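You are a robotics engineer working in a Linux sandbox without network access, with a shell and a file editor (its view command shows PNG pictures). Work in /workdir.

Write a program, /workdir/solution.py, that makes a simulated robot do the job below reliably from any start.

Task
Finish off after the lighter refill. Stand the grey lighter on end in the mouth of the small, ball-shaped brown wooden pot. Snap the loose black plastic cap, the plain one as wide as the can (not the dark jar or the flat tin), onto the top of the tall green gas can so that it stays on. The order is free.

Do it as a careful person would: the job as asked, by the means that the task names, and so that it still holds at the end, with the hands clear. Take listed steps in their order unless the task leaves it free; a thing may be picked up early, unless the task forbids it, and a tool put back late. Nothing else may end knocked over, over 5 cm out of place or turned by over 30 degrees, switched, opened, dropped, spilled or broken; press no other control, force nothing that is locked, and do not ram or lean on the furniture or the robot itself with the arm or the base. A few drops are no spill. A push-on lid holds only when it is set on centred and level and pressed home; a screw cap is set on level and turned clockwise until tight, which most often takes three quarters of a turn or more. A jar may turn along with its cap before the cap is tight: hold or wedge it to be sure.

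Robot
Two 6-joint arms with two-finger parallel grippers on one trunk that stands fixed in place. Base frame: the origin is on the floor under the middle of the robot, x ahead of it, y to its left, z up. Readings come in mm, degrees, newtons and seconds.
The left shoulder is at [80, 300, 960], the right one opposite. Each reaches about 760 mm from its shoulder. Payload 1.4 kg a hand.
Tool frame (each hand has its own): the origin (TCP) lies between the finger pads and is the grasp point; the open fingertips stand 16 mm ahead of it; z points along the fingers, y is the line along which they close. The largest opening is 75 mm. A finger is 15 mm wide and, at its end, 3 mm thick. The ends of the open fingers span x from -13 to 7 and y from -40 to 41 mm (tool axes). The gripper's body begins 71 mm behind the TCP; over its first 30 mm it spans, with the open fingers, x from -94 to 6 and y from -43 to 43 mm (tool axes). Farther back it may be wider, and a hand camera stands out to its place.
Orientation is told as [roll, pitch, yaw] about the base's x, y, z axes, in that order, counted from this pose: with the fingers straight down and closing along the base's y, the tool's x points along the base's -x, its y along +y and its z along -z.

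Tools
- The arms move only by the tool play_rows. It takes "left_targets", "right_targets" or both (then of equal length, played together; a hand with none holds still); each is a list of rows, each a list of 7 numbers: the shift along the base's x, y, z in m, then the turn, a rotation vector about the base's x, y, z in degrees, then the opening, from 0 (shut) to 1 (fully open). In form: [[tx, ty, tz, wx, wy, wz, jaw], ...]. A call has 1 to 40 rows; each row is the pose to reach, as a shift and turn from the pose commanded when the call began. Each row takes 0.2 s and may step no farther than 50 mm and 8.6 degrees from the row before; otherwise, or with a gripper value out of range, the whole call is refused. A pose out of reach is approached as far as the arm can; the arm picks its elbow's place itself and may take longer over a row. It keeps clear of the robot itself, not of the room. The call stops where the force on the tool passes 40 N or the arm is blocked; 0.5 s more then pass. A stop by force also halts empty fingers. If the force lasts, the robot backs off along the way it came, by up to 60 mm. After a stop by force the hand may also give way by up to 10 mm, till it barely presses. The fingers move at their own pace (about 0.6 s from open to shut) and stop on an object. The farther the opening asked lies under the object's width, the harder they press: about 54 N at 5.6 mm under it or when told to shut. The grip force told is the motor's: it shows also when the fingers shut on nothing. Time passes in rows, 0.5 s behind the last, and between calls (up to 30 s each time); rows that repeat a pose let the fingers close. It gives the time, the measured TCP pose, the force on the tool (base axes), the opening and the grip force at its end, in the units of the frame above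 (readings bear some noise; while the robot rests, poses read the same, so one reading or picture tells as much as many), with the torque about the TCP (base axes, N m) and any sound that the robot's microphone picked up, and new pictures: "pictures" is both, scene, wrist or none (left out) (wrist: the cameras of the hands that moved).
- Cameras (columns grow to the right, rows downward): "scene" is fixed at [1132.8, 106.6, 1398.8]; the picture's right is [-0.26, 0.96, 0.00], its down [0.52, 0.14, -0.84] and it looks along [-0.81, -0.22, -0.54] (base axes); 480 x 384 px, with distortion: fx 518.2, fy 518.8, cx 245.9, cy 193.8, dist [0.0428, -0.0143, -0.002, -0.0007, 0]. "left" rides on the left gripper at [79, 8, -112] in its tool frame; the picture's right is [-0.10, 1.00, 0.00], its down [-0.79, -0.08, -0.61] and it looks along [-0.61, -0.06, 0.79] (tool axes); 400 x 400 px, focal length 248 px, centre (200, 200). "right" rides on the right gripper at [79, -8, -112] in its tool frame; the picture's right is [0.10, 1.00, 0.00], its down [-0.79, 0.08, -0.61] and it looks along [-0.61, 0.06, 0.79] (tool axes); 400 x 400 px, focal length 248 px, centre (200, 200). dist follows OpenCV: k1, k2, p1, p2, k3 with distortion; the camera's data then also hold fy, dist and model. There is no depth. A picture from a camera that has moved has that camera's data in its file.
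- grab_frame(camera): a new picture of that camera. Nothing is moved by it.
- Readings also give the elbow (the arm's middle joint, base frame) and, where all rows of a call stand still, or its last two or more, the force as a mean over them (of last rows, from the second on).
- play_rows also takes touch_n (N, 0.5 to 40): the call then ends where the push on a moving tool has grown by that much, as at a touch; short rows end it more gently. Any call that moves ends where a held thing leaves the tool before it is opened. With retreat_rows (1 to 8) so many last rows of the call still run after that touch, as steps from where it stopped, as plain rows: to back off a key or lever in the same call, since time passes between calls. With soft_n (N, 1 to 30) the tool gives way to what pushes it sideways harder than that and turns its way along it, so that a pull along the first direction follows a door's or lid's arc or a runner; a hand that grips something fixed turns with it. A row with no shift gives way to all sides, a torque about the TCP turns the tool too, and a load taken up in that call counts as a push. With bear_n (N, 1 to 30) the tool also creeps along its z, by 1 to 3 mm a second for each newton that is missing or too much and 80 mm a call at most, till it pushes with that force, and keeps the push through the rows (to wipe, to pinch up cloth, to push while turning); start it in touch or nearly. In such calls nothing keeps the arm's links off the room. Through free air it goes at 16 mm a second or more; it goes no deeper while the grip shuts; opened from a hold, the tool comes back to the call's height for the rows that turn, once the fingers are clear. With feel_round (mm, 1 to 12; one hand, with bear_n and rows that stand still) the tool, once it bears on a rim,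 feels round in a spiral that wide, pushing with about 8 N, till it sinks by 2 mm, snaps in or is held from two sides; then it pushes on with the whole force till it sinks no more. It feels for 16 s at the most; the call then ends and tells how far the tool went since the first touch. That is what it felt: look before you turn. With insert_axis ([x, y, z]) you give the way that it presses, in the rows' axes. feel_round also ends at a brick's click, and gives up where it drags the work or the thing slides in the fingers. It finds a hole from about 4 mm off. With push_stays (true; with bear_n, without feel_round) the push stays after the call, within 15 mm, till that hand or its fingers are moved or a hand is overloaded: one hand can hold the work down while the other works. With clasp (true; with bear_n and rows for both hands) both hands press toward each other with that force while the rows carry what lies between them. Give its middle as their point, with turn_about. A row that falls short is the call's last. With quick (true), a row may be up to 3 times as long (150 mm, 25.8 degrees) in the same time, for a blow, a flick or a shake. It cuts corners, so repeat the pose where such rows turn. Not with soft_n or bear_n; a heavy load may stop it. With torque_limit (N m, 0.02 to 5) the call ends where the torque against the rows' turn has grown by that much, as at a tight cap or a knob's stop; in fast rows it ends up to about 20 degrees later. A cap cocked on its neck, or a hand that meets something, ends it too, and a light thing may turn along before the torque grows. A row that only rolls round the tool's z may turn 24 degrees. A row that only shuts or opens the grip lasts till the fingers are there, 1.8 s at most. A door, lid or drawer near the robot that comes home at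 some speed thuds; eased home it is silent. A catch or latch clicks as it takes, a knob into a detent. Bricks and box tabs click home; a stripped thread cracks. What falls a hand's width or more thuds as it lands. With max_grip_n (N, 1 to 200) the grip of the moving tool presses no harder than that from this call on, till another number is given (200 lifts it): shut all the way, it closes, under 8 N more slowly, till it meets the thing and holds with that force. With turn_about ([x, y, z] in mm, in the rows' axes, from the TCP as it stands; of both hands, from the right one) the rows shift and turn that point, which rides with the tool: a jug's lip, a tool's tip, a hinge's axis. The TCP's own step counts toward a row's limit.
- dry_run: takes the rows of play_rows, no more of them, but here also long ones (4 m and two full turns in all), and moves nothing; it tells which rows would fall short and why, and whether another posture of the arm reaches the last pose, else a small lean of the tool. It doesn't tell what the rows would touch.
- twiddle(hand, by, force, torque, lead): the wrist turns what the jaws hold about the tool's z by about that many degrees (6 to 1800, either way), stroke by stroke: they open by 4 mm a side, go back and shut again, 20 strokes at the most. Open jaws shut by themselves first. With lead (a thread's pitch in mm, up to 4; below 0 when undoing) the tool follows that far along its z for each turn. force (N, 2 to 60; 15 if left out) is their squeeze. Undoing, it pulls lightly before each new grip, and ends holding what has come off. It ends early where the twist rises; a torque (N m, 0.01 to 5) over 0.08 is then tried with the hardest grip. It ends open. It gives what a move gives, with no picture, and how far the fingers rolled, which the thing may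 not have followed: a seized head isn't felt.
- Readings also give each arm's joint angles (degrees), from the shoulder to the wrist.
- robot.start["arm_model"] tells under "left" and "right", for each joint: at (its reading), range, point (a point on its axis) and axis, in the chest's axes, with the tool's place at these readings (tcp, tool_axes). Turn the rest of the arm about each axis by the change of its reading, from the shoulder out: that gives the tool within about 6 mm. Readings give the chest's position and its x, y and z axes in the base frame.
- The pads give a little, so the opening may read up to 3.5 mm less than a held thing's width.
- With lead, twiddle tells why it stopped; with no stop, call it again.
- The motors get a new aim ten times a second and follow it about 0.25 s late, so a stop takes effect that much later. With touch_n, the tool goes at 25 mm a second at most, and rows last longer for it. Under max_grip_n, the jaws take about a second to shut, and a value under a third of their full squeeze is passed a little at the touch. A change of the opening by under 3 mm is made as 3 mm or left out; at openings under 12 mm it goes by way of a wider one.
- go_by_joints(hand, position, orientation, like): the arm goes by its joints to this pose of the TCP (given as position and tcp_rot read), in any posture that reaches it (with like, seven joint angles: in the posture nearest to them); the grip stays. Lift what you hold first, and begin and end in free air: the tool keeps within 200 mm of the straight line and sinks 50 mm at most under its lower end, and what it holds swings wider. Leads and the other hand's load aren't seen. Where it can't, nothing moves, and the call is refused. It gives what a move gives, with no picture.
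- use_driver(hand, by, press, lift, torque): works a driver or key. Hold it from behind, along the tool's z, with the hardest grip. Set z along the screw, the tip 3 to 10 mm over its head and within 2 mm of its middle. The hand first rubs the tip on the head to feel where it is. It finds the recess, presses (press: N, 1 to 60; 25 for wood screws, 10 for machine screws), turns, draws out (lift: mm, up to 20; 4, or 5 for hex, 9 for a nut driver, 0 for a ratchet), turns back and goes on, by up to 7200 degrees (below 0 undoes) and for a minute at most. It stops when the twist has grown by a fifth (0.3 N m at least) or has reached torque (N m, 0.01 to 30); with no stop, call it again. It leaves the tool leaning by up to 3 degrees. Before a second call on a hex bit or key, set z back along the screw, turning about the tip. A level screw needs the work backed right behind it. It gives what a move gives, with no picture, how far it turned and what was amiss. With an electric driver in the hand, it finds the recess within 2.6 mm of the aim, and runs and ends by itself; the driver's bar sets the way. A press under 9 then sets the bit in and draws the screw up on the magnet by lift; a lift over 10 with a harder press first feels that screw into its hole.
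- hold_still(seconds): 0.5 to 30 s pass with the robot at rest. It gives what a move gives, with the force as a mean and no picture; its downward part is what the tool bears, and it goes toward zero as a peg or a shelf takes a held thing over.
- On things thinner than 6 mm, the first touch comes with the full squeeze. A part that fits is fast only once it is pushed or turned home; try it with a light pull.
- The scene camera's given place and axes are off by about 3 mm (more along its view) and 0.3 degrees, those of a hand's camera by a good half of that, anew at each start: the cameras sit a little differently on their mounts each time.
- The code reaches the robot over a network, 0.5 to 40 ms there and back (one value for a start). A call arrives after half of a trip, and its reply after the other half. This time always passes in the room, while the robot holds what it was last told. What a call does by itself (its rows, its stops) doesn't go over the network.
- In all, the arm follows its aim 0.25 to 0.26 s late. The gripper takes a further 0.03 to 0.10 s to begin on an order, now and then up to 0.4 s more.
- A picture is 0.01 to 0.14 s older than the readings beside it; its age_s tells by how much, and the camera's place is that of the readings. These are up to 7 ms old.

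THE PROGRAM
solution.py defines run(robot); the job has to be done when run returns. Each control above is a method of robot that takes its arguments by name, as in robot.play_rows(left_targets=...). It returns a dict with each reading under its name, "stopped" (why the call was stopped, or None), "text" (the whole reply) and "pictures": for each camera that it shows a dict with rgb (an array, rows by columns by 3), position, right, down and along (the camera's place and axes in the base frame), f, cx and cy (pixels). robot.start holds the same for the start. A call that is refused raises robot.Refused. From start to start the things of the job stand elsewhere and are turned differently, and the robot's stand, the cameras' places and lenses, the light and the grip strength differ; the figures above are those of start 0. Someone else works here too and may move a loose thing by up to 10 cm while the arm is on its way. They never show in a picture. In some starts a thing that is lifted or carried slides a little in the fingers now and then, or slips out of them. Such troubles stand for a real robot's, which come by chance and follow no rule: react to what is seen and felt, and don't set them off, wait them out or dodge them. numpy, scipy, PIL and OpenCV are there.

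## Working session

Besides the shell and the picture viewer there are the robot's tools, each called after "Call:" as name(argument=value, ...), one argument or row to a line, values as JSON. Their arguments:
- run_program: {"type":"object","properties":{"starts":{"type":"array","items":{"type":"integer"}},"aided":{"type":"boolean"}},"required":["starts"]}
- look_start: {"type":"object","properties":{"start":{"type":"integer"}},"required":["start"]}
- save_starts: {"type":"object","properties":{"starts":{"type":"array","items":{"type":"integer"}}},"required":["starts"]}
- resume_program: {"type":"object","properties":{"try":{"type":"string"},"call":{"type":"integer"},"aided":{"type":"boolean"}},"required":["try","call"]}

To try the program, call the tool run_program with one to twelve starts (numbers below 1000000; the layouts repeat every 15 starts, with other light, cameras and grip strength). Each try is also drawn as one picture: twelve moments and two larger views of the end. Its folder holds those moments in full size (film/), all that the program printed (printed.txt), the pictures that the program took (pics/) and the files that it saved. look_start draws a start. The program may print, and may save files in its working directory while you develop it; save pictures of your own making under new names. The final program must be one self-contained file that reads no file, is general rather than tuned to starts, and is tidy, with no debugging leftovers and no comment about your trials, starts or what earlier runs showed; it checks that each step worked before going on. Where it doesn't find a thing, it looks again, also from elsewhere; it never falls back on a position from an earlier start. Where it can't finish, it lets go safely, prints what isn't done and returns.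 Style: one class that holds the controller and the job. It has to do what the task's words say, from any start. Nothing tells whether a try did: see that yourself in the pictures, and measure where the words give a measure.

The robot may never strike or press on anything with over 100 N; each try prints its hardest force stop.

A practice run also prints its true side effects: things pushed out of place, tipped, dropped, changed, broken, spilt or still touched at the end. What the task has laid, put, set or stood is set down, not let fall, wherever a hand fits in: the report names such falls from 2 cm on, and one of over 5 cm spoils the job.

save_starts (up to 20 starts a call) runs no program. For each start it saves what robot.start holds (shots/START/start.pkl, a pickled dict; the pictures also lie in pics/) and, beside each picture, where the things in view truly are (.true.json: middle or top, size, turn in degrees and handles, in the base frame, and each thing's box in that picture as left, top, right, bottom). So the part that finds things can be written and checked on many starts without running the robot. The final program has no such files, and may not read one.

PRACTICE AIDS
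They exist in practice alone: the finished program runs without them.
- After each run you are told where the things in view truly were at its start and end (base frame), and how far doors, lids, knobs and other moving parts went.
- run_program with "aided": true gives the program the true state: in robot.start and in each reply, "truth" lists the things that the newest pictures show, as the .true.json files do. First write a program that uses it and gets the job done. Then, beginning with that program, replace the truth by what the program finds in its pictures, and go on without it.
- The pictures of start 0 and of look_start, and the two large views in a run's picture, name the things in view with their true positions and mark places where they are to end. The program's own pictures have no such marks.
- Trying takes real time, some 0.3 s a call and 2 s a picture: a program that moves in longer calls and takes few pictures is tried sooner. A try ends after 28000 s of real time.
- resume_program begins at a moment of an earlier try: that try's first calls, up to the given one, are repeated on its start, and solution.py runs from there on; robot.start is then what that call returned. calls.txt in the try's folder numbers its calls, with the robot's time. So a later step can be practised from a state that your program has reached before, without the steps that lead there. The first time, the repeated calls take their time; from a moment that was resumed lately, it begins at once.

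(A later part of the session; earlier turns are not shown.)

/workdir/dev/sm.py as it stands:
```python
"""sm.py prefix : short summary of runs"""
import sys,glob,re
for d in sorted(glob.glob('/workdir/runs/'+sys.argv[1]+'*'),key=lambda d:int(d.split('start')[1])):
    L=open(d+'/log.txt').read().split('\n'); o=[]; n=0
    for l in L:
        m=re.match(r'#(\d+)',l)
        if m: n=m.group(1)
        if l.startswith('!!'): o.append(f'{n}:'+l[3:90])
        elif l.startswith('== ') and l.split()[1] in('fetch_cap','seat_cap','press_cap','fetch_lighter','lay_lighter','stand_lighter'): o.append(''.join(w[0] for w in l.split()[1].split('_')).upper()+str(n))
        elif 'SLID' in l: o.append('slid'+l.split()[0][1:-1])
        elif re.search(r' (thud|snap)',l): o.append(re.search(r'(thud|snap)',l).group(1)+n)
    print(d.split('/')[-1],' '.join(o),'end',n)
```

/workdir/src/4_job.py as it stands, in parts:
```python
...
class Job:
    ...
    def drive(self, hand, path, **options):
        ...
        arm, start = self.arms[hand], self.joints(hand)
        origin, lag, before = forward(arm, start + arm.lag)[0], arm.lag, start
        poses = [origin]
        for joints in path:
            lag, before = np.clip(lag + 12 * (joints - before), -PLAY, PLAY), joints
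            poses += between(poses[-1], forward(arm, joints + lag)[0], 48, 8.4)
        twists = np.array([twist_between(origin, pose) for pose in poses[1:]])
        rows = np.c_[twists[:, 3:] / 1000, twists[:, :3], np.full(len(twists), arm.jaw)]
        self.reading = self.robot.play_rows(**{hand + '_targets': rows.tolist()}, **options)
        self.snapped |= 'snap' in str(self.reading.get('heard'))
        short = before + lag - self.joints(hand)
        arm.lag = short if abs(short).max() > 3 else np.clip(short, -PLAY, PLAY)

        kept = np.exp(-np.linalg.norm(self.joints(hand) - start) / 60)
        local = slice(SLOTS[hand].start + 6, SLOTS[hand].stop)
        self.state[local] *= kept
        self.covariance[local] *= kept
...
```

```bash
cd /workdir && python3 dev/sm.py 019; for s in 5 6 10; do grep -E "grip lighter|^#.*max_grip_n': 20\}" runs/019_start$s/log.txt | sed 's/play_rows //; s/ F \[[^]]*\]//' | cut -c1-200; done; sed -n '/seat_cap/,/Setback/p' runs/019_start0/log.txt | sed 's/play_rows //; s/ F \[[^]]*\]//' | cut -c1-200
```

```text
019_start0 FL0 slid26 LL25 FL31 SL44 slid48 slid52 FC58 slid72 SC71 87:Setback: the cap is not on the can. FC87 112:Setback: the cap is not to be seen. FC112 135:Setback: the cap is not to be seen. FC135 158:Setback: the cap is not to be seen. end 160
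019_start1 FL0 LL17 slid21 FL24 SL37 slid41 FC51 SC65 PC81 snap90 end 94
019_start2 FL0 slid22 LL21 FL27 SL40 slid44 FC52 61:Setback: the cap is not where it was. FC61 SC73 PC93 snap102 end 106
019_start3 FL0 LL23 FL29 SL46 slid49 FC59 slid73 SC72 slid78 PC84 snap93 end 97
019_start5 FL0 slid18 LL17 17:Setback: there is no room to turn the lighter. LL17 17:Setback: there is no room to turn the lighter. LL17 17:Setback: there is no room to turn the lighter. LL17 17:Setback: there is no room to turn the lighter. end 19
019_start6 FL0 slid18 LL17 17:Setback: there is no room to turn the lighter. LL17 17:Setback: there is no room to turn the lighter. LL17 17:Setback: there is no room to turn the lighter. LL17 17:Setback: there is no room to turn the lighter. end 20
019_start10 FL0 slid22 LL21 21:Setback: there is no room to turn the lighter. LL21 21:Setback: there is no room to turn the lighter. LL21 21:Setback: there is no room to turn the lighter. LL21 21:Setback: there is no room to turn the lighter. end 24
019_start13 FL0 LL19 FL25 SL40 slid44 FC54 slid68 SC67 PC79 snap92 end 96
#16 t=30.7 right n=3 {'max_grip_n': 20} [476.5, 38.8, 775.4] [4.8, -46.5, 3.9] w 23.7   | miss [-0.2, -0.2, -0.9]
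   [18] grip lighter merit 0.86 steady 0.54 tw [1.4, 6.3, -2.5, -1.1, 0.6, 0.9] SLID foot [29.6, 0.6, -16.2] pitch 144.5 err [4.9, 1.2, -4.4] true [475.0, 41.0, 792.0] tilt 89
#16 t=30.4 right n=3 {'max_grip_n': 20} [467.2, 51.8, 788.8] [1.5, -53.7, 4.3] w 23.8   | miss [-0.4, -0.1, -0.2]
   [18] grip lighter merit 0.95 steady 0.76 tw [0.0, 0.6, 0.3, 3.3, -0.4, -8.2] SLID foot [30.8, -0.1, -26.8] pitch 141.7 err [-10.5, 1.2, 3.2] true [478.0, 44.0, 795.0] tilt 89
#20 t=34.5 right n=3 {'max_grip_n': 20} [467.1, 108.2, 789.2] [8.5, -54.1, -2.1] w 23.9   | miss [1.8, -1.5, 0.3]
   [22] grip lighter merit 0.79 steady 0.61 tw [-0.0, 4.4, 0.3, 3.0, -0.7, -7.2] SLID foot [33.0, -0.9, -29.4] pitch 146.8 err [-15.4, 0.8, -0.3] true [476.0, 93.0, 791.0] tilt 89
== seat_cap ['left']
== find ['can']
#73 t=116.4 left n=30  [466.2, 128.1, 1036.5] [1.6, -52.2, -26.6] w 47.9   | miss [1.7, 1.3, 6.2]
#74 t=119.3 left n=12  [472.8, 141.1, 1002.5] [1.1, -52.5, -24.2] w 47.9   | miss [-0.8, -0.7, -3.0]
   [75] grip cap merit 0.98 steady 0.98 tw [0.1, -0.1, -0.1, -0.2, -0.0, -0.0]  foot [15.5, -0.3, 23.9] pitch 50.5 err [-5.1, -4.3, -3.7] true [477.0, 142.0, 990.0] tilt 2
   [75 left] track can ok merit 0.89 m 0.89 sh 0.51 sur 0.5 tw [1.4, -1.3, -1.1] at [539.8, 110.9, 869.0] err [-9.2, -2.1] true [549.0, 113.0, 857.0] tilt 0
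#76 t=122.3 left n=10  [533.9, 116.1, 1010.0] [1.8, -52.9, -24.7] w 47.9   | miss [2.1, -1.2, 3.1]
   [77] grip cap merit 0.98 steady 0.98 tw [0.1, -0.1, -0.0, -0.2, 0.3, -0.0]  foot [15.5, -0.1, 23.9] pitch 50.5 err [-5.3, -4.1, -2.6] true [538.0, 117.0, 997.0] tilt 2
   [77 left] track can ok merit 0.80 m 0.80 sh 0.45 sur 0.9 tw [1.3, 0.1, -0.8] at [540.1, 110.7, 869.0] err [-8.9, -2.3] true [549.0, 113.0, 857.0] tilt 0
#78 t=124.3 left n=3  [545.6, 112.3, 998.6] [2.1, -52.7, -24.8] w 52.8   | miss [2.9, -1.7, 3.6]
== settle ['left']
   [79] grip cap merit 0.98 steady 0.91 tw [0.1, 0.1, -0.0, 1.0, -0.3, -1.4]  foot [16.0, -0.5, 23.9] pitch 50.2 err [-7.0, -2.5, -2.1] true [550.0, 112.0, 985.0] tilt 2
   [79 left] track can ok merit 0.78 m 0.78 sh 0.44 sur 0.4 tw [-0.0, 0.3, -0.6] at [540.1, 110.7, 869.0] err [-8.9, -2.3] true [549.0, 113.0, 857.0] tilt 0
#80 t=125.5 left n=1  [542.8, 112.7, 996.4] [2.0, -51.9, -24.7] w 52.8   | miss [0.3, 0.1, 0.2]
   [81] grip cap merit 0.90 steady 0.83 tw [-0.1, 0.6, 0.1, 1.4, 0.3, -1.8]  foot [16.1, -0.4, 24.0] pitch 50.3 err [-6.8, -2.8, -2.2] true [547.0, 113.0, 983.0] tilt 1
   [81 left] track can ok merit 0.78 m 0.78 sh 0.43 sur 0.2 tw [0.3, -0.1, -0.5] at [540.1, 110.7, 869.0] err [-8.9, -2.3] true [549.0, 113.0, 857.0] tilt 0
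#82 t=127.0 left n=3  [544.4, 112.8, 986.9] [2.1, -52.2, -24.8] w 52.8   | miss [1.4, -0.1, 3.1]
== settle ['left']
   [83] grip cap merit 0.77 steady 0.70 tw [-0.0, -0.5, 0.0, 0.9, 0.0, -2.6]  foot [15.8, -0.4, 23.8] pitch 50.4 err [-6.3, -2.7, -2.2] true [548.0, 113.0, 974.0] tilt 1
   [83 left] track can ok merit 0.87 m 0.87 sh 0.43 sur 0.2 tw [0.2, 0.2, -0.2] at [540.1, 110.7, 869.0] err [-8.9, -2.3] true [549.0, 113.0, 857.0] tilt 0
#84 t=128.1 left n=1  [542.2, 113.5, 982.7] [2.3, -51.3, -24.9] w 52.8   | miss [-1.1, 0.4, -3.6]
   [85] grip cap merit 0.88 steady 0.82 tw [-0.0, 0.3, 0.0, 1.4, 0.3, -1.7]  foot [16.1, -0.3, 24.0] pitch 50.2 err [-6.9, -2.8, -1.8] true [546.0, 114.0, 969.0] tilt 1
   [85 left] track can ok merit 0.89 m 0.89 sh 0.44 sur 0.1 tw [0.1, -0.1, -0.0] at [540.1, 110.7, 869.0] err [-8.9, -2.3] true [549.0, 113.0, 857.0] tilt 0
== release ['left']
#86 t=129.9 left n=3 {'max_grip_n': 200} [542.1, 113.8, 982.3] [2.3, -51.2, -24.9] w 74.9   | miss [-0.3, 0.1, -0.3]
#87 t=131.6 left n=6  [490.7, 136.1, 1007.6] [2.3, -51.1, -24.7] w 74.9   | miss [0.1, 2.0, 0.5]
== check_cap ['left']
   [88 left] track can ok merit 0.73 m 0.73 sh 0.64 sur 1.0 tw [-0.9, 1.4, -0.0] at [540.2, 110.7, 869.0] err [-8.8, -2.3] true [549.0, 113.0, 857.0] tilt 0
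   [88 left] track cap NO merit 0.42 m 0.45 sh 1.00 sur 1.5 tw [-3.4, -0.1, 0.3] at [540.2, 110.7, 959.5] err [-18.8, 2.7] true [559.0, 108.0, 961.0] tilt 18
!! Setback: the cap is not on the can.
```

```bash
cd /workdir; wc -l src/*; cat src/1_head.py src/2_vision.py
```

```text
   20 src/1_head.py
  358 src/2_vision.py
  107 src/3_arm.py
  704 src/4_job.py
 1189 total
"""Stand the lighter in the wooden pot and snap the cap onto the gas can.

Things are found by fitting the outlines of their known shapes to the pictures. Every fit also
corrects an estimate of how far each hand truly is from its readings, so that the last look before
a grasp or a placing gives the thing's place relative to the fingers. Units: mm, degrees, newtons.
"""
import itertools
from types import SimpleNamespace

import cv2
import numpy as np
from scipy.linalg import block_diag
from scipy.spatial.transform import Rotation

TABLE = 760.0
TABLE_AREA = np.array([[400.0, -460.0], [840.0, 300.0]])
UP = np.array([0.0, 0.0, 1.0])
DOWNWARD = np.diag([-1.0, 1.0, -1.0])
HANDS = ('left', 'right')


# Geometry

def turn(vector):
    return Rotation.from_rotvec(vector, degrees=True).as_matrix()


def turn_between(start, end):
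    return Rotation.from_matrix(end @ start.T).as_rotvec(degrees=True)


def attitude(yaw, pitch, lean=0.0):
    """Tool axes with the fingers raised by pitch from straight down towards the heading yaw."""
    return turn([0, 0, yaw]) @ turn([lean, 0, 0]) @ turn([0, -pitch, 0]) @ DOWNWARD


def heading(vector):
    return np.degrees(np.arctan2(vector[1], vector[0]))


def along(yaw):
    return turn([0, 0, yaw])[:, 0]


def wrap(angle):
    return (angle + 180) % 360 - 180


def compose(outer, inner):
    return outer[0] @ inner[0], outer[0] @ inner[1] + outer[1]


def invert(pose):
    return pose[0].T, -pose[0].T @ pose[1]


def nudge(pose, twist):
    return turn(twist[:3]) @ pose[0], pose[1] + twist[3:]


def twist_between(start, end):
    return np.r_[turn_between(start[0], end[0]), end[1] - start[1]]


def spread(*sigmas):
    return np.diag(np.square(sigmas, dtype=float))


# Shapes. Each has its origin in the middle of its foot and its z along its axis.

def rings(*profile, flat=1.0, boxy=2.0):
    angle = np.linspace(0, 2 * np.pi, 56, endpoint=False)
    c, s = np.cos(angle), np.sin(angle)
    k = (abs(c) ** boxy + abs(s) ** boxy) ** (-1 / boxy)
    return np.concatenate([np.c_[flat * r * k * c, r * k * s, np.full_like(c, z)] for r, z in profile])


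def contour(points, contrast='any', seen='always', bleed=0.3):
    """The hull of the points is an edge; a bright side bleeds over it by some tenths of a pixel."""
    return SimpleNamespace(points=points, contrast=contrast, seen=seen, bleed=bleed)


CONTRASTS = {'any': None, 'dark inside': np.array([0.58, 0.58, 0.58]), 'green outside': np.array([-1.2, 0.9, 0.3])}
OVAL = dict(flat=0.555, boxy=2.33)
CAN_RIM, CAN_TOP, CAP_SEAT, CAP_HEIGHT, CAP_RADIUS = 175.0, 204.0, 181.0, 36.2, 25.9
POT_FLOOR, POT_HEIGHT, POT_RADIUS = 3.5, 49.3, 27.6
LIGHTER_BODY, LIGHTER_LENGTH, LIGHTER_HALF = 69.1, 80.5, 6.9
CAP_PROFILE = [(CAP_RADIUS, 0), (CAP_RADIUS, 34.4), (24.0, CAP_HEIGHT)]
BALL = [(np.sqrt(POT_RADIUS ** 2 - (0.94 * (z - 26.4)) ** 2), z) for z in np.linspace(0, POT_HEIGHT, 13)]
SHAPES = {
    'can': [contour(rings((26.1, 0), (26.2, 177), (16.3, 191)), bleed=0.25),
            contour(rings((26.1, CAN_RIM)), 'green outside', 'near side', 0.0)],
    'cap': [contour(rings(*CAP_PROFILE), 'dark inside', bleed=0.45)],
    'pot': [contour(rings(*BALL), 'dark inside'),
            contour(rings((17.1, POT_HEIGHT)), 'dark inside', 'from above')],
    'lighter': [contour(rings((12.4, 0), (12.4, LIGHTER_BODY), **OVAL), bleed=0.1),
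                contour(rings((12.4, 0), **OVAL), 'dark inside', 'from below', 0.1)],
    'torch': [contour(rings((10.0, 0), (10.0, 115.0)), 'dark inside')],
}
CAPPED_CAN = [contour(rings((26.1, 0), *((r, CAP_SEAT + z) for r, z in CAP_PROFILE)), bleed=0.3), SHAPES['can'][1]]
TONES = {'can': 'green', 'cap': 'dark', 'pot': 'dark', 'lighter': 'grey', 'torch': 'dark'}
FINGERS_SHUT = np.array([[(203, 162), (185, 185), (140, 252), (130, 292), (203, 292)],
                         [(203, 162), (222, 190), (272, 265), (275, 292), (203, 292)]])
FINGERS_OPEN = np.array([[(136, 156), (110, 182), (35, 240), (0, 285), (128, 285)],
                         [(270, 168), (290, 193), (372, 265), (385, 285), (262, 314)]])
FINGERTIP = np.array([(6, 0, 16), (6, 2.65, 16), (-4, -0.1, 16), (6, 11.4, -30), (-44, -1.1, -27)])
MARGIN = 100


# Vision

def make_view(picture, hand=None, opening=0.0):
    """A picture made ready for measuring, with the pixels that the own gripper leaves free."""
    rgb = np.ascontiguousarray(picture['rgb'])
    focal = np.array([picture['f'], picture.get('fy', picture['f'])])
    centre = np.array([picture['cx'], picture['cy']]) - 0.5
    if 'dist' in picture:
        matrix = np.array([[focal[0], 0, centre[0]], [0, focal[1], centre[1]], [0, 0, 1]])
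        rgb = cv2.undistort(rgb, matrix, np.array(picture['dist']))
    hidden = np.zeros(rgb.shape[:2], np.uint8)
    if hand:
        for finger in FINGERS_SHUT + (FINGERS_OPEN - FINGERS_SHUT) * opening / 75:
            cv2.fillPoly(hidden, [finger.astype(np.int32)], 1)
        hidden[275:] = 1
        hidden = cv2.dilate(hidden[:, ::1 if hand == 'right' else -1].copy(), np.ones((15, 15), np.uint8))
    free = np.pad(1.0 - hidden[3:-3, 3:-3], 3).astype(np.float32)
    soft = cv2.GaussianBlur(rgb.astype(np.float32), (0, 0), 0.8) + 4
    light = soft.mean(2) / np.percentile(soft.mean(2), 90)
    red, blue = np.log(soft[..., 0] / soft[..., 1]), np.log(soft[..., 2] / soft[..., 1])
    tones = {'green': red < -0.05, 'dark': (light < 0.5) & (red > -0.1),
             'grey': (light > 0.2) & (abs(red - 0.15) < 0.2) & (abs(blue + 0.2) < 0.25)}
    axes = Rotation.from_matrix(np.array([picture['right'], picture['down'], picture['along']]).T).as_matrix()
    image = cv2.GaussianBlur(np.sqrt(rgb.astype(np.float32) + 8), (0, 0), 0.6)
    return SimpleNamespace(
        shapes=dict(SHAPES), hand=hand, focal=focal, centre=centre, free=free, light=light, maps={}, rgb=rgb,
        tones={name: tone.astype(np.float32) for name, tone in tones.items()},
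        image=image, white=2 * np.log(np.percentile(image[:190].mean(2), 90)),
        camera=(axes, np.array(picture['position'], float)))


def project(view, points):
    """Pixels and depths of points."""
    local = (points - view.camera[1]) @ view.camera[0]
    depth = np.maximum(local[..., 2:], 10)
    return local[..., :2] / depth * view.focal + view.centre, depth


def sample(image, pixels):
    grid = pixels.astype(np.float32).reshape(len(pixels), -1, 2)
    return cv2.remap(image, grid, None, cv2.INTER_LINEAR).reshape(pixels.shape[:-1] + image.shape[2:])


def outline(view, shape, pose, most=160):
    """Points along the shape's visible edges, with their outward normals in the picture."""
    axes, origin = pose
    eye = (view.camera[1] - origin) @ axes
    found = []
    for part in shape:
        slope = (eye[2] - part.points[0, 2]) / np.linalg.norm(eye)
        if part.seen == 'from above' and slope < 0.1 or part.seen == 'from below' and slope > -0.1:
            continue
        pixels, depth = project(view, part.points @ axes.T + origin)
        hull = cv2.convexHull(pixels.astype(np.float32), returnPoints=False)[:, 0]
        after = np.roll(hull, -1)
        side = pixels[after] - pixels[hull]
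        length = np.hypot(*side.T) + 1e-9
        ends = np.cumsum(length)
        marks = np.arange(0, ends[-1], max(2.5, ends[-1] / most))
        i = np.searchsorted(ends, marks)
        share = ((ends[i] - marks) / length[i])[:, None]
        first, second = share / depth[hull[i]], (1 - share) / depth[after[i]]
        points = (part.points[hull[i]] * first + part.points[after[i]] * second) / (first + second)
        normals = side[i, ::-1] * [1, -1] / length[i, None]
        keep = (points[:, :2] * (eye - points)[:, :2]).sum(1) > 0 if part.seen == 'near side' else slice(None)
        if len(points[keep]):
            found.append((part, points[keep] @ axes.T + origin, normals[keep]))
    return found


def find_edges(view, part, pixels, normals, reach):
    """Offset to the likeliest edge along each normal, and how clear that edge is."""
    steps = np.arange(-reach - 1, reach + 1.01, 0.5)
    across = np.array([-1, 0, 1])[:, None, None] * (normals[:, ::-1] * [1, -1])
    profile = sample(view.image, pixels[:, None] + steps[:, None] * normals[:, None] + across[:, :, None]).mean(0)
    change, steps = profile[:, 2:] - profile[:, :-2], steps[2:-2]
    contrast = CONTRASTS[part.contrast]
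    strength = np.linalg.norm(change, axis=2) if contrast is None else np.maximum(change @ contrast, 0)
    before, here, behind = strength[:, :-2], strength[:, 1:-1], strength[:, 2:]
    merit = (here > before) * (here >= behind) * here / (here + 1) * np.exp(-0.5 * (steps / reach) ** 2)
    rows, best = np.arange(len(merit)), merit.argmax(1)
    a, b, c = before[rows, best], here[rows, best], behind[rows, best]
    offset = steps[best] + 0.25 * np.clip((a - c) / np.minimum(a - 2 * b + c, -1e-6), -1, 1)
    return offset + part.bleed, b * b / (b * b + 0.25 ** 2) * (merit.max(1) > 0)


def fit_outline(view, shape, pose, prior, covariance):
    """Pull the shape from the pose onto the picture's edges, held by a Gaussian prior on its twist."""
    stiffness = np.linalg.inv(covariance)
    for reach in (5, 4, 3, 2.5, 2, 1.5, 1.5):
        slopes, offsets, clarity, free = [], [], [], []
        for part, points, normals in outline(view, shape, pose):
            pixels, depth = project(view, points)
            lateral = normals * view.focal / depth
            inward = -(normals * (pixels - view.centre)).sum(1) / depth[:, 0]
            push = np.c_[lateral, inward] @ view.camera[0].T
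            slopes.append(np.c_[np.radians(np.cross(points - pose[1], push)), push])
            offset, clear = find_edges(view, part, pixels, normals, reach)
            free.append(sample(view.free, pixels) > 0.99)
            offsets.append(offset)
            clarity.append(clear * free[-1])
        slopes, offsets, clarity, free = map(np.concatenate, (slopes, offsets, clarity, free))
        pull, step = stiffness @ twist_between(pose, prior), np.zeros(6)
        for _ in range(4):
            weight = clarity / (1 + (2.5 * (offsets - slopes @ step) / reach) ** 2) ** 2
            information = slopes.T @ (slopes * weight[:, None]) + stiffness
            step = np.linalg.solve(information, slopes.T @ (weight * offsets) + pull)
        pose = nudge(pose, step)
    twist = twist_between(prior, pose)
    match = (clarity * (abs(offsets - slopes @ step) < 0.9)).sum() / max(free.sum(), 30)
    return SimpleNamespace(pose=pose, twist=twist, covariance=np.linalg.inv(information), match=match,
                           shown=free.mean(), surprise=np.sqrt(twist @ stiffness @ twist))


def response_maps(view, kind):
    """Padded maps of a tone, or of how well each pixel suits an edge in each of 16 directions."""
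    if kind not in view.maps:
        if kind in view.tones:
            maps = view.tones[kind][None]
        else:
            smooth = cv2.GaussianBlur(view.image, (0, 0), 1.0)
            slope = np.stack([cv2.Sobel(smooth, cv2.CV_32F, *order) / 8 for order in ((1, 0), (0, 1))], 2)
            if CONTRASTS[kind] is None:
                strongest = np.square(slope).sum(2, keepdims=True).argmax(3)[..., None]
                slope = np.take_along_axis(slope, strongest, 3)[..., 0] * 1.7
            else:
                slope = slope @ CONTRASTS[kind]
            slope = slope / np.sqrt(np.square(slope).sum(2, keepdims=True) + 0.2 ** 2)
            angle = np.arange(16) * np.pi / 8
            maps = np.tensordot(np.c_[np.cos(angle), np.sin(angle)], slope, (1, 2)).astype(np.float32)
            maps = abs(maps) if CONTRASTS[kind] is None else np.maximum(maps, 0)
            maps = np.square(np.square(maps))
        maps = maps * view.free + 0.3 * (1 - view.free)
        view.maps[kind] = np.pad(maps, ((0, 0), (MARGIN,) * 2, (MARGIN,) * 2), constant_values=0.3)
    return view.maps[kind]


def slide(view, name, pose, window):
    """The best score of the shape slid about the picture by up to window pixels, and its pose there."""
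    parts = outline(view, view.shapes[name], pose, most=36)
    steps = np.arange(-window, window + 1, 2)
    width = view.free.shape[1] + 2 * MARGIN
    shifts = (steps[:, None] * width + steps).ravel()

    def total(kind, layers, pixels):
        maps = response_maps(view, kind)
        column, row = np.clip(pixels.round() + MARGIN, window, np.array(maps.shape[:0:-1]) - window - 1).astype(int).T
        return maps.ravel()[((layers * maps.shape[1] + row) * width + column)[:, None] + shifts].sum(0)

    score = count = 0
    for part, points, normals in parts:
        pixels = project(view, points)[0]
        weight = np.hypot(*np.diff(pixels, axis=0).T).sum() / len(pixels) + 1e-6
        layers = np.round(np.arctan2(normals[:, 1], normals[:, 0]) * 8 / np.pi).astype(int) % 16
        score, count = score + weight * total(part.contrast, layers, pixels), count + weight * len(pixels)
    border = parts[0][1][::2]
    inside = project(view, 0.55 * border + 0.45 * border.mean(0))[0]
    score = score / count * (0.4 + 0.6 * total(TONES[name], 0, inside) / len(inside))
    row, column = divmod(score.argmax(), len(steps))
    depth = project(view, border.mean(0))[1]
    shift = view.camera[0][:, :2] @ (np.array([steps[column], steps[row]]) / view.focal * depth)
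    return score.max(), (pose[0], pose[1] + shift)


def shade(view, image, pose, points):
    """Values of an image at those points of a thing that are in sight."""
    pixels = project(view, points @ pose[0].T + pose[1])[0]
    return sample(image, pixels)[sample(view.free, pixels) > 0.99]


def looks_right(view, name, pose):
    """From 0 to 1, how well the inside of a fitted outline suits the thing."""
    border = (outline(view, view.shapes[name], pose)[0][1] - pose[1]) @ pose[0]
    middle = border.mean(0)
    inside = np.concatenate([middle + k * (border - middle) for k in (0.25, 0.5, 0.75)])
    tone = shade(view, view.tones[TONES[name]], pose, inside)
    if len(tone) < 10:
        return 0.0
    merit = min(tone.mean() / (0.2 if name == 'can' else 0.8), 1)
    eye = (view.camera[1] - pose[1]) @ pose[0] - middle
    eye /= np.linalg.norm(eye)
    if name == 'pot' and eye[2] > 0.4:
        mouth = shade(view, view.light, pose, rings((9, POT_HEIGHT)))
        merit *= np.interp(np.median(mouth), (0.12, 0.2), (1, 0)) if len(mouth) else 1
    return merit


def end_for_end(pose):
    """The lighter's pose with its body in the same place and its head at the other end."""
    return pose[0] * [1, -1, -1], on_axis(pose, LIGHTER_BODY)


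def lighter_likeness(view, pose):
    """From 0 to 1, how well a face shows a plain grey body with a label, a distinct foot and a head
    with a black lever beside a bright shield."""
    zs, ys = np.arange(-9, 80, 2.0), np.linspace(-10, 10, 11)
    top = np.sign((view.camera[1] - pose[1]) @ pose[0][:, 0])
    face = np.stack([np.full((len(zs), len(ys)), 4 * top), *np.meshgrid(ys, zs)], 2)
    pixels = project(view, face @ pose[0].T + pose[1])[0]
    if sample(view.free, pixels).min() < 0.99:
        return 0.0
    colour = 2 * np.log(sample(view.image, pixels))
    head, colour = colour[zs > 68].mean(2), colour[:, 1:-1]
    plain = colour[(abs(zs - 12) < 6) | (abs(zs - 59) < 7)]
    body = plain.mean(0)
    red, green, blue = body.mean(0)
    foot = np.linalg.norm(colour[zs < 4] - colour[abs(zs - 7) < 3].mean(0), axis=2)
    label = (colour[abs(zs - 35) < 15] - body)[:, 2:-2].mean(2)
    cues = [((plain - body).std(), (0.14, 0.25), (1, 0.2)),
            (np.ptp(body.mean(1)), (0.5, 0.8), (1, 0.5)),
            (np.hypot(red - green - 0.19, blue - green + 0.25), (0.12, 0.25), (1, 0.3)),
            (body.mean() - view.white, (-1.2, -0.9, -0.15, 0), (0.3, 1, 1, 0.5)),
            (np.sqrt(np.square(label).mean()), (0.03, 0.08), (0.75, 1)),
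            (np.median(foot.max(0)), (0.15, 0.5), (0.3, 1)),
            (np.ptp(head), (0.4, 1.1), (0.4, 1)),
            (head.max() - body.mean(), (0, 0.3), (0.6, 1)),
            (abs(head - head[:, ::-1])[1:-1].mean(), (0.1, 0.5), (0.8, 1))]
    return np.prod([np.interp(*cue) for cue in cues])


def locate(view, name, guesses, window, expect, judge=None):
    """The best fit of a thing from the most promising guessed poses; expect gives a guess its prior."""
    def rated(pose):
        prior = expect(pose)
        fit = fit_outline(view, view.shapes[name], pose, prior.pose, prior.covariance)
        fit.prior = prior
        fit.merit = fit.match * looks_right(view, name, fit.pose) * np.interp(fit.shown, (0.15, 0.4), (0, 1))
        fit.merit *= np.interp(fit.surprise, (3.5, 7), (1, 0.4)) * (judge(view, fit.pose) if judge else 1)
        return fit

    ranked = []
    for pose in guesses:
        pixels, depth = project(view, SHAPES[name][0].points[::14] @ pose[0].T + pose[1])
        beyond = np.maximum(-pixels, pixels - view.free.shape[::-1]).max(1)
        if depth.min() > 15 and beyond.min() < 0:
            pixel_window = int(np.clip(window * view.focal[0] / depth.mean(), 4, MARGIN // 2))
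            ranked.append(slide(view, name, pose, pixel_window // 2 * 2))
    ranked.sort(key=lambda entry: -entry[0])
    fits, tried = [], []
    for _, pose in ranked:
        if len(fits) < max(12, len(guesses) // 100) and sum(np.linalg.norm(pose[1] - place) < 25 for place in tried) < 4:
            tried.append(pose[1])
            fits.append(rated(pose))
    if judge:
        for fit in sorted(fits, key=lambda fit: -fit.match)[:8]:
            fits += [rated((pose[0], on_axis(pose, z))) for pose in (fit.pose, end_for_end(fit.pose)) for z in (-8, 0, 8)]
    return max(fits, key=lambda fit: fit.merit, default=SimpleNamespace(merit=0.0, shown=0.0))


def measure_mount(picture, camera, opening):
    """Where the open fingertips appear in the tool frame, seen by a camera at its told place in it."""
    view = make_view(picture)
    view.camera, view.free[192:] = camera, 0
    shape = [contour((FINGERTIP + [0, opening / 2, 0]) * [1, side, 1], 'dark inside') for side in (-1, 1)]
    prior, covariance = (np.eye(3), np.zeros(3)), spread(0.15, 0.15, 0.15, 1.8, 1.8, 1.8)
    starts = [(np.eye(3), camera[0] @ [x, y, 0]) for x in (-2.5, 0, 2.5) for y in (-2.5, 0, 2.5)]
    return max((fit_outline(view, shape, pose, prior, covariance) for pose in starts), key=lambda fit: fit.match)


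def bare_table(view, xs, ys):
    """For each point of a grid on the table, its distance from the border of the widest plain patch."""
    pixels = project(view, np.stack([*np.meshgrid(xs, ys, indexing='ij'), np.full((len(xs), len(ys)), TABLE)], 2))[0]
    smooth = cv2.GaussianBlur(view.image, (0, 0), 1.5)
    slope = np.hypot(*(cv2.Sobel(smooth, cv2.CV_32F, *order) / 8 for order in ((1, 0), (0, 1)))).max(2)
    plain = np.pad((sample(slope, pixels) < 0.07) & (sample(view.free, pixels) > 0.99), 1)
    count, labels = cv2.connectedComponents(plain.astype(np.uint8), connectivity=4)
    weight = np.bincount(labels.ravel(), np.pad(sample(view.light, pixels), 1).ravel() ** 3 * plain.ravel(), count)
    patch = (plain & (labels == weight.argmax())).astype(np.uint8)
    return cv2.distanceTransform(patch, cv2.DIST_L2, 5)[1:-1, 1:-1] * (xs[1] - xs[0])
```

```bash
cd /workdir; cat src/3_arm.py
```

```text
# Kinematics

JOINTS = [0, 1, 3, 4, 5, 6]
STIFFNESS = np.array([80.0, 80.0, 80.0, 10.0, 10.0, 10.0])
PLAY = np.array([0.3, 0.75, 0.45, 0.4, 0.3, 0.15])
EASY_RANGE = np.array([[-180, -180, 27, -81, -180, -117], [180, 180, 180, 81, 180, 117]])
CAMERA_RADIUS = 18
STRIDE = np.array([2.4, 2.6, 3.2, 5.0, 5.0, 6.0])
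PAD, LENS, SIGHT = np.array([3.0, 0.0, 12.0]), np.array([79.0, 0.0, -112.0]), np.array([-0.31, 0.0, 0.95])


def other(hand):
    return HANDS[hand == HANDS[0]]


def make_arm(start, hand):
    model, chest = start['arm_model'][hand], np.array(start['chest position'])
    axes, ranges = np.array(model['axis'])[JOINTS], np.array(model['range'])[JOINTS].T
    return SimpleNamespace(
        home=np.array(model['at'])[JOINTS], range=ranges, limits=np.clip(ranges, *EASY_RANGE),
        points=np.array(model['point'])[JOINTS] + chest, axes=axes / np.linalg.norm(axes, axis=1, keepdims=True),
        tool=(Rotation.from_matrix(np.array(model['tool_axes']).T).as_matrix(), np.array(model['tcp']) + chest))


def forward(arm, joints):
    """The tool's pose, its twist for each degree of each joint, and where the joints lie."""
    pose, points, axes = (np.eye(3), np.zeros(3)), [], []
    for point, axis, swing in zip(arm.points, arm.axes, turn(arm.axes * (joints - arm.home)[:, None])):
        points.append(pose[0] @ point + pose[1])
        axes.append(pose[0] @ axis)
        pose = compose(pose, (swing, point - swing @ point))
    pose = compose(pose, arm.tool)
    return pose, np.c_[axes, np.radians(np.cross(axes, pose[1] - np.array(points)))].T, points


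def inverse(arm, pose, joints, margin=1.5, mm_per_degree=3.0):
    """The joint angles nearest the given ones for a pose, and by how much they miss it."""
    scale = np.repeat([mm_per_degree, 1.0], 3)
    for _ in range(40):
        reached, jacobian, _ = forward(arm, joints)
        miss, jacobian = twist_between(reached, pose) * scale, jacobian * scale[:, None]
        step = np.linalg.solve(jacobian.T @ jacobian + 0.02 * np.eye(6), jacobian.T @ miss)
        moved = np.clip(joints + step / max(1, abs(step).max() / 20), arm.limits[0] + margin, arm.limits[1] - margin)
        if abs(moved - joints).max() < 0.003:
            break
        joints = moved
    return joints, np.linalg.norm(miss)


def hand_balls(hand, opening):
    """Balls (x, y, z, radius) in the tool frame that cover the fingers, the gripper, the wrist and the camera."""
    w, lens = opening / 2, 7.5 if hand == 'left' else -7.5
    chains = [[(-44, 0, -110, 36), (-44, 0, -230, 38)], [(6, 0, -110, 12), (79, lens, -112, 12), (79, lens, -112, CAMERA_RADIUS)]]
    for side in (-1, 1):
        chains += [np.array(chain) * [1, side, 1, 1] for chain in (
            [(5, w + 1, 15, 1.5), (-3, w + 1, 15, 1.5), (-42, w + 4, -27, 4), (-88, w + 8, -50, 7), (-88, 37, -76, 6),
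             (-88, 37, -95, 6), (0, 37, -95, 6)],
            [(5, w + 1, 15, 1.5), (1, w + 6, -30, 6), (2, w + 11, -64, 11), (-88, w + 8, -58, 9)])]
    return np.concatenate([np.linspace(a, b, 7) for chain in chains for a, b in zip(chain, chain[1:])])


def clearance(balls, middle, radius, top):
    """The least distance from the balls to an upright cylinder."""
    side, above = np.hypot(*(balls[:, :2] - middle[:2]).T) - radius, balls[:, 2] - top
    distance = np.hypot(np.maximum(side, 0), np.maximum(above, 0)) + np.minimum(np.maximum(side, above), 0)
    return (distance - balls[:, 3]).min()


def between(start, end, mm, degrees):
    """Poses along the straight way from one pose to another, no farther apart than given."""
    twist = twist_between(start, end)
    count = int(max(np.linalg.norm(twist[:3]) / degrees, np.linalg.norm(twist[3:]) / mm)) + 1
    return [nudge(start, twist * (i + 1) / count) for i in range(count)]


def sweep(stops):
    """Joint angles in small strides from the first stop through the others."""
    return [joints for start, end in zip(stops, stops[1:])
            for joints in np.linspace(start, end, int(abs((end - start) / STRIDE).max()) + 2)[1:]]


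def shifted(pose, back=0.0, up=0.0):
    """A tool pose drawn back against its heading and raised."""
    return pose[0], pose[1] - back * along(heading(pose[0][:, 1]) - 90) + up * UP


def pinch(point, yaw, pitch, lean=0.0):
    """The tool pose with the pads over the point and the lowest corner of the fingertips at its height."""
    axes = attitude(yaw, pitch, lean)
    offset = axes @ PAD
    offset[2] = min((axes @ corner)[2] for corner in ((6, 0, 16), (-4, 0, 16)))
    return axes, point - offset


def standing(point, height=0.0):
    return np.eye(3), np.array([point[0], point[1], TABLE + 0.4 + height])


def lying(point, yaw, radius):
    return turn([0, 0, yaw]) @ turn([0, 90, 0]), np.array([point[0], point[1], TABLE + 0.4 + radius])


def on_axis(pose, distance):
    return pose[1] + distance * pose[0][:, 2]
```

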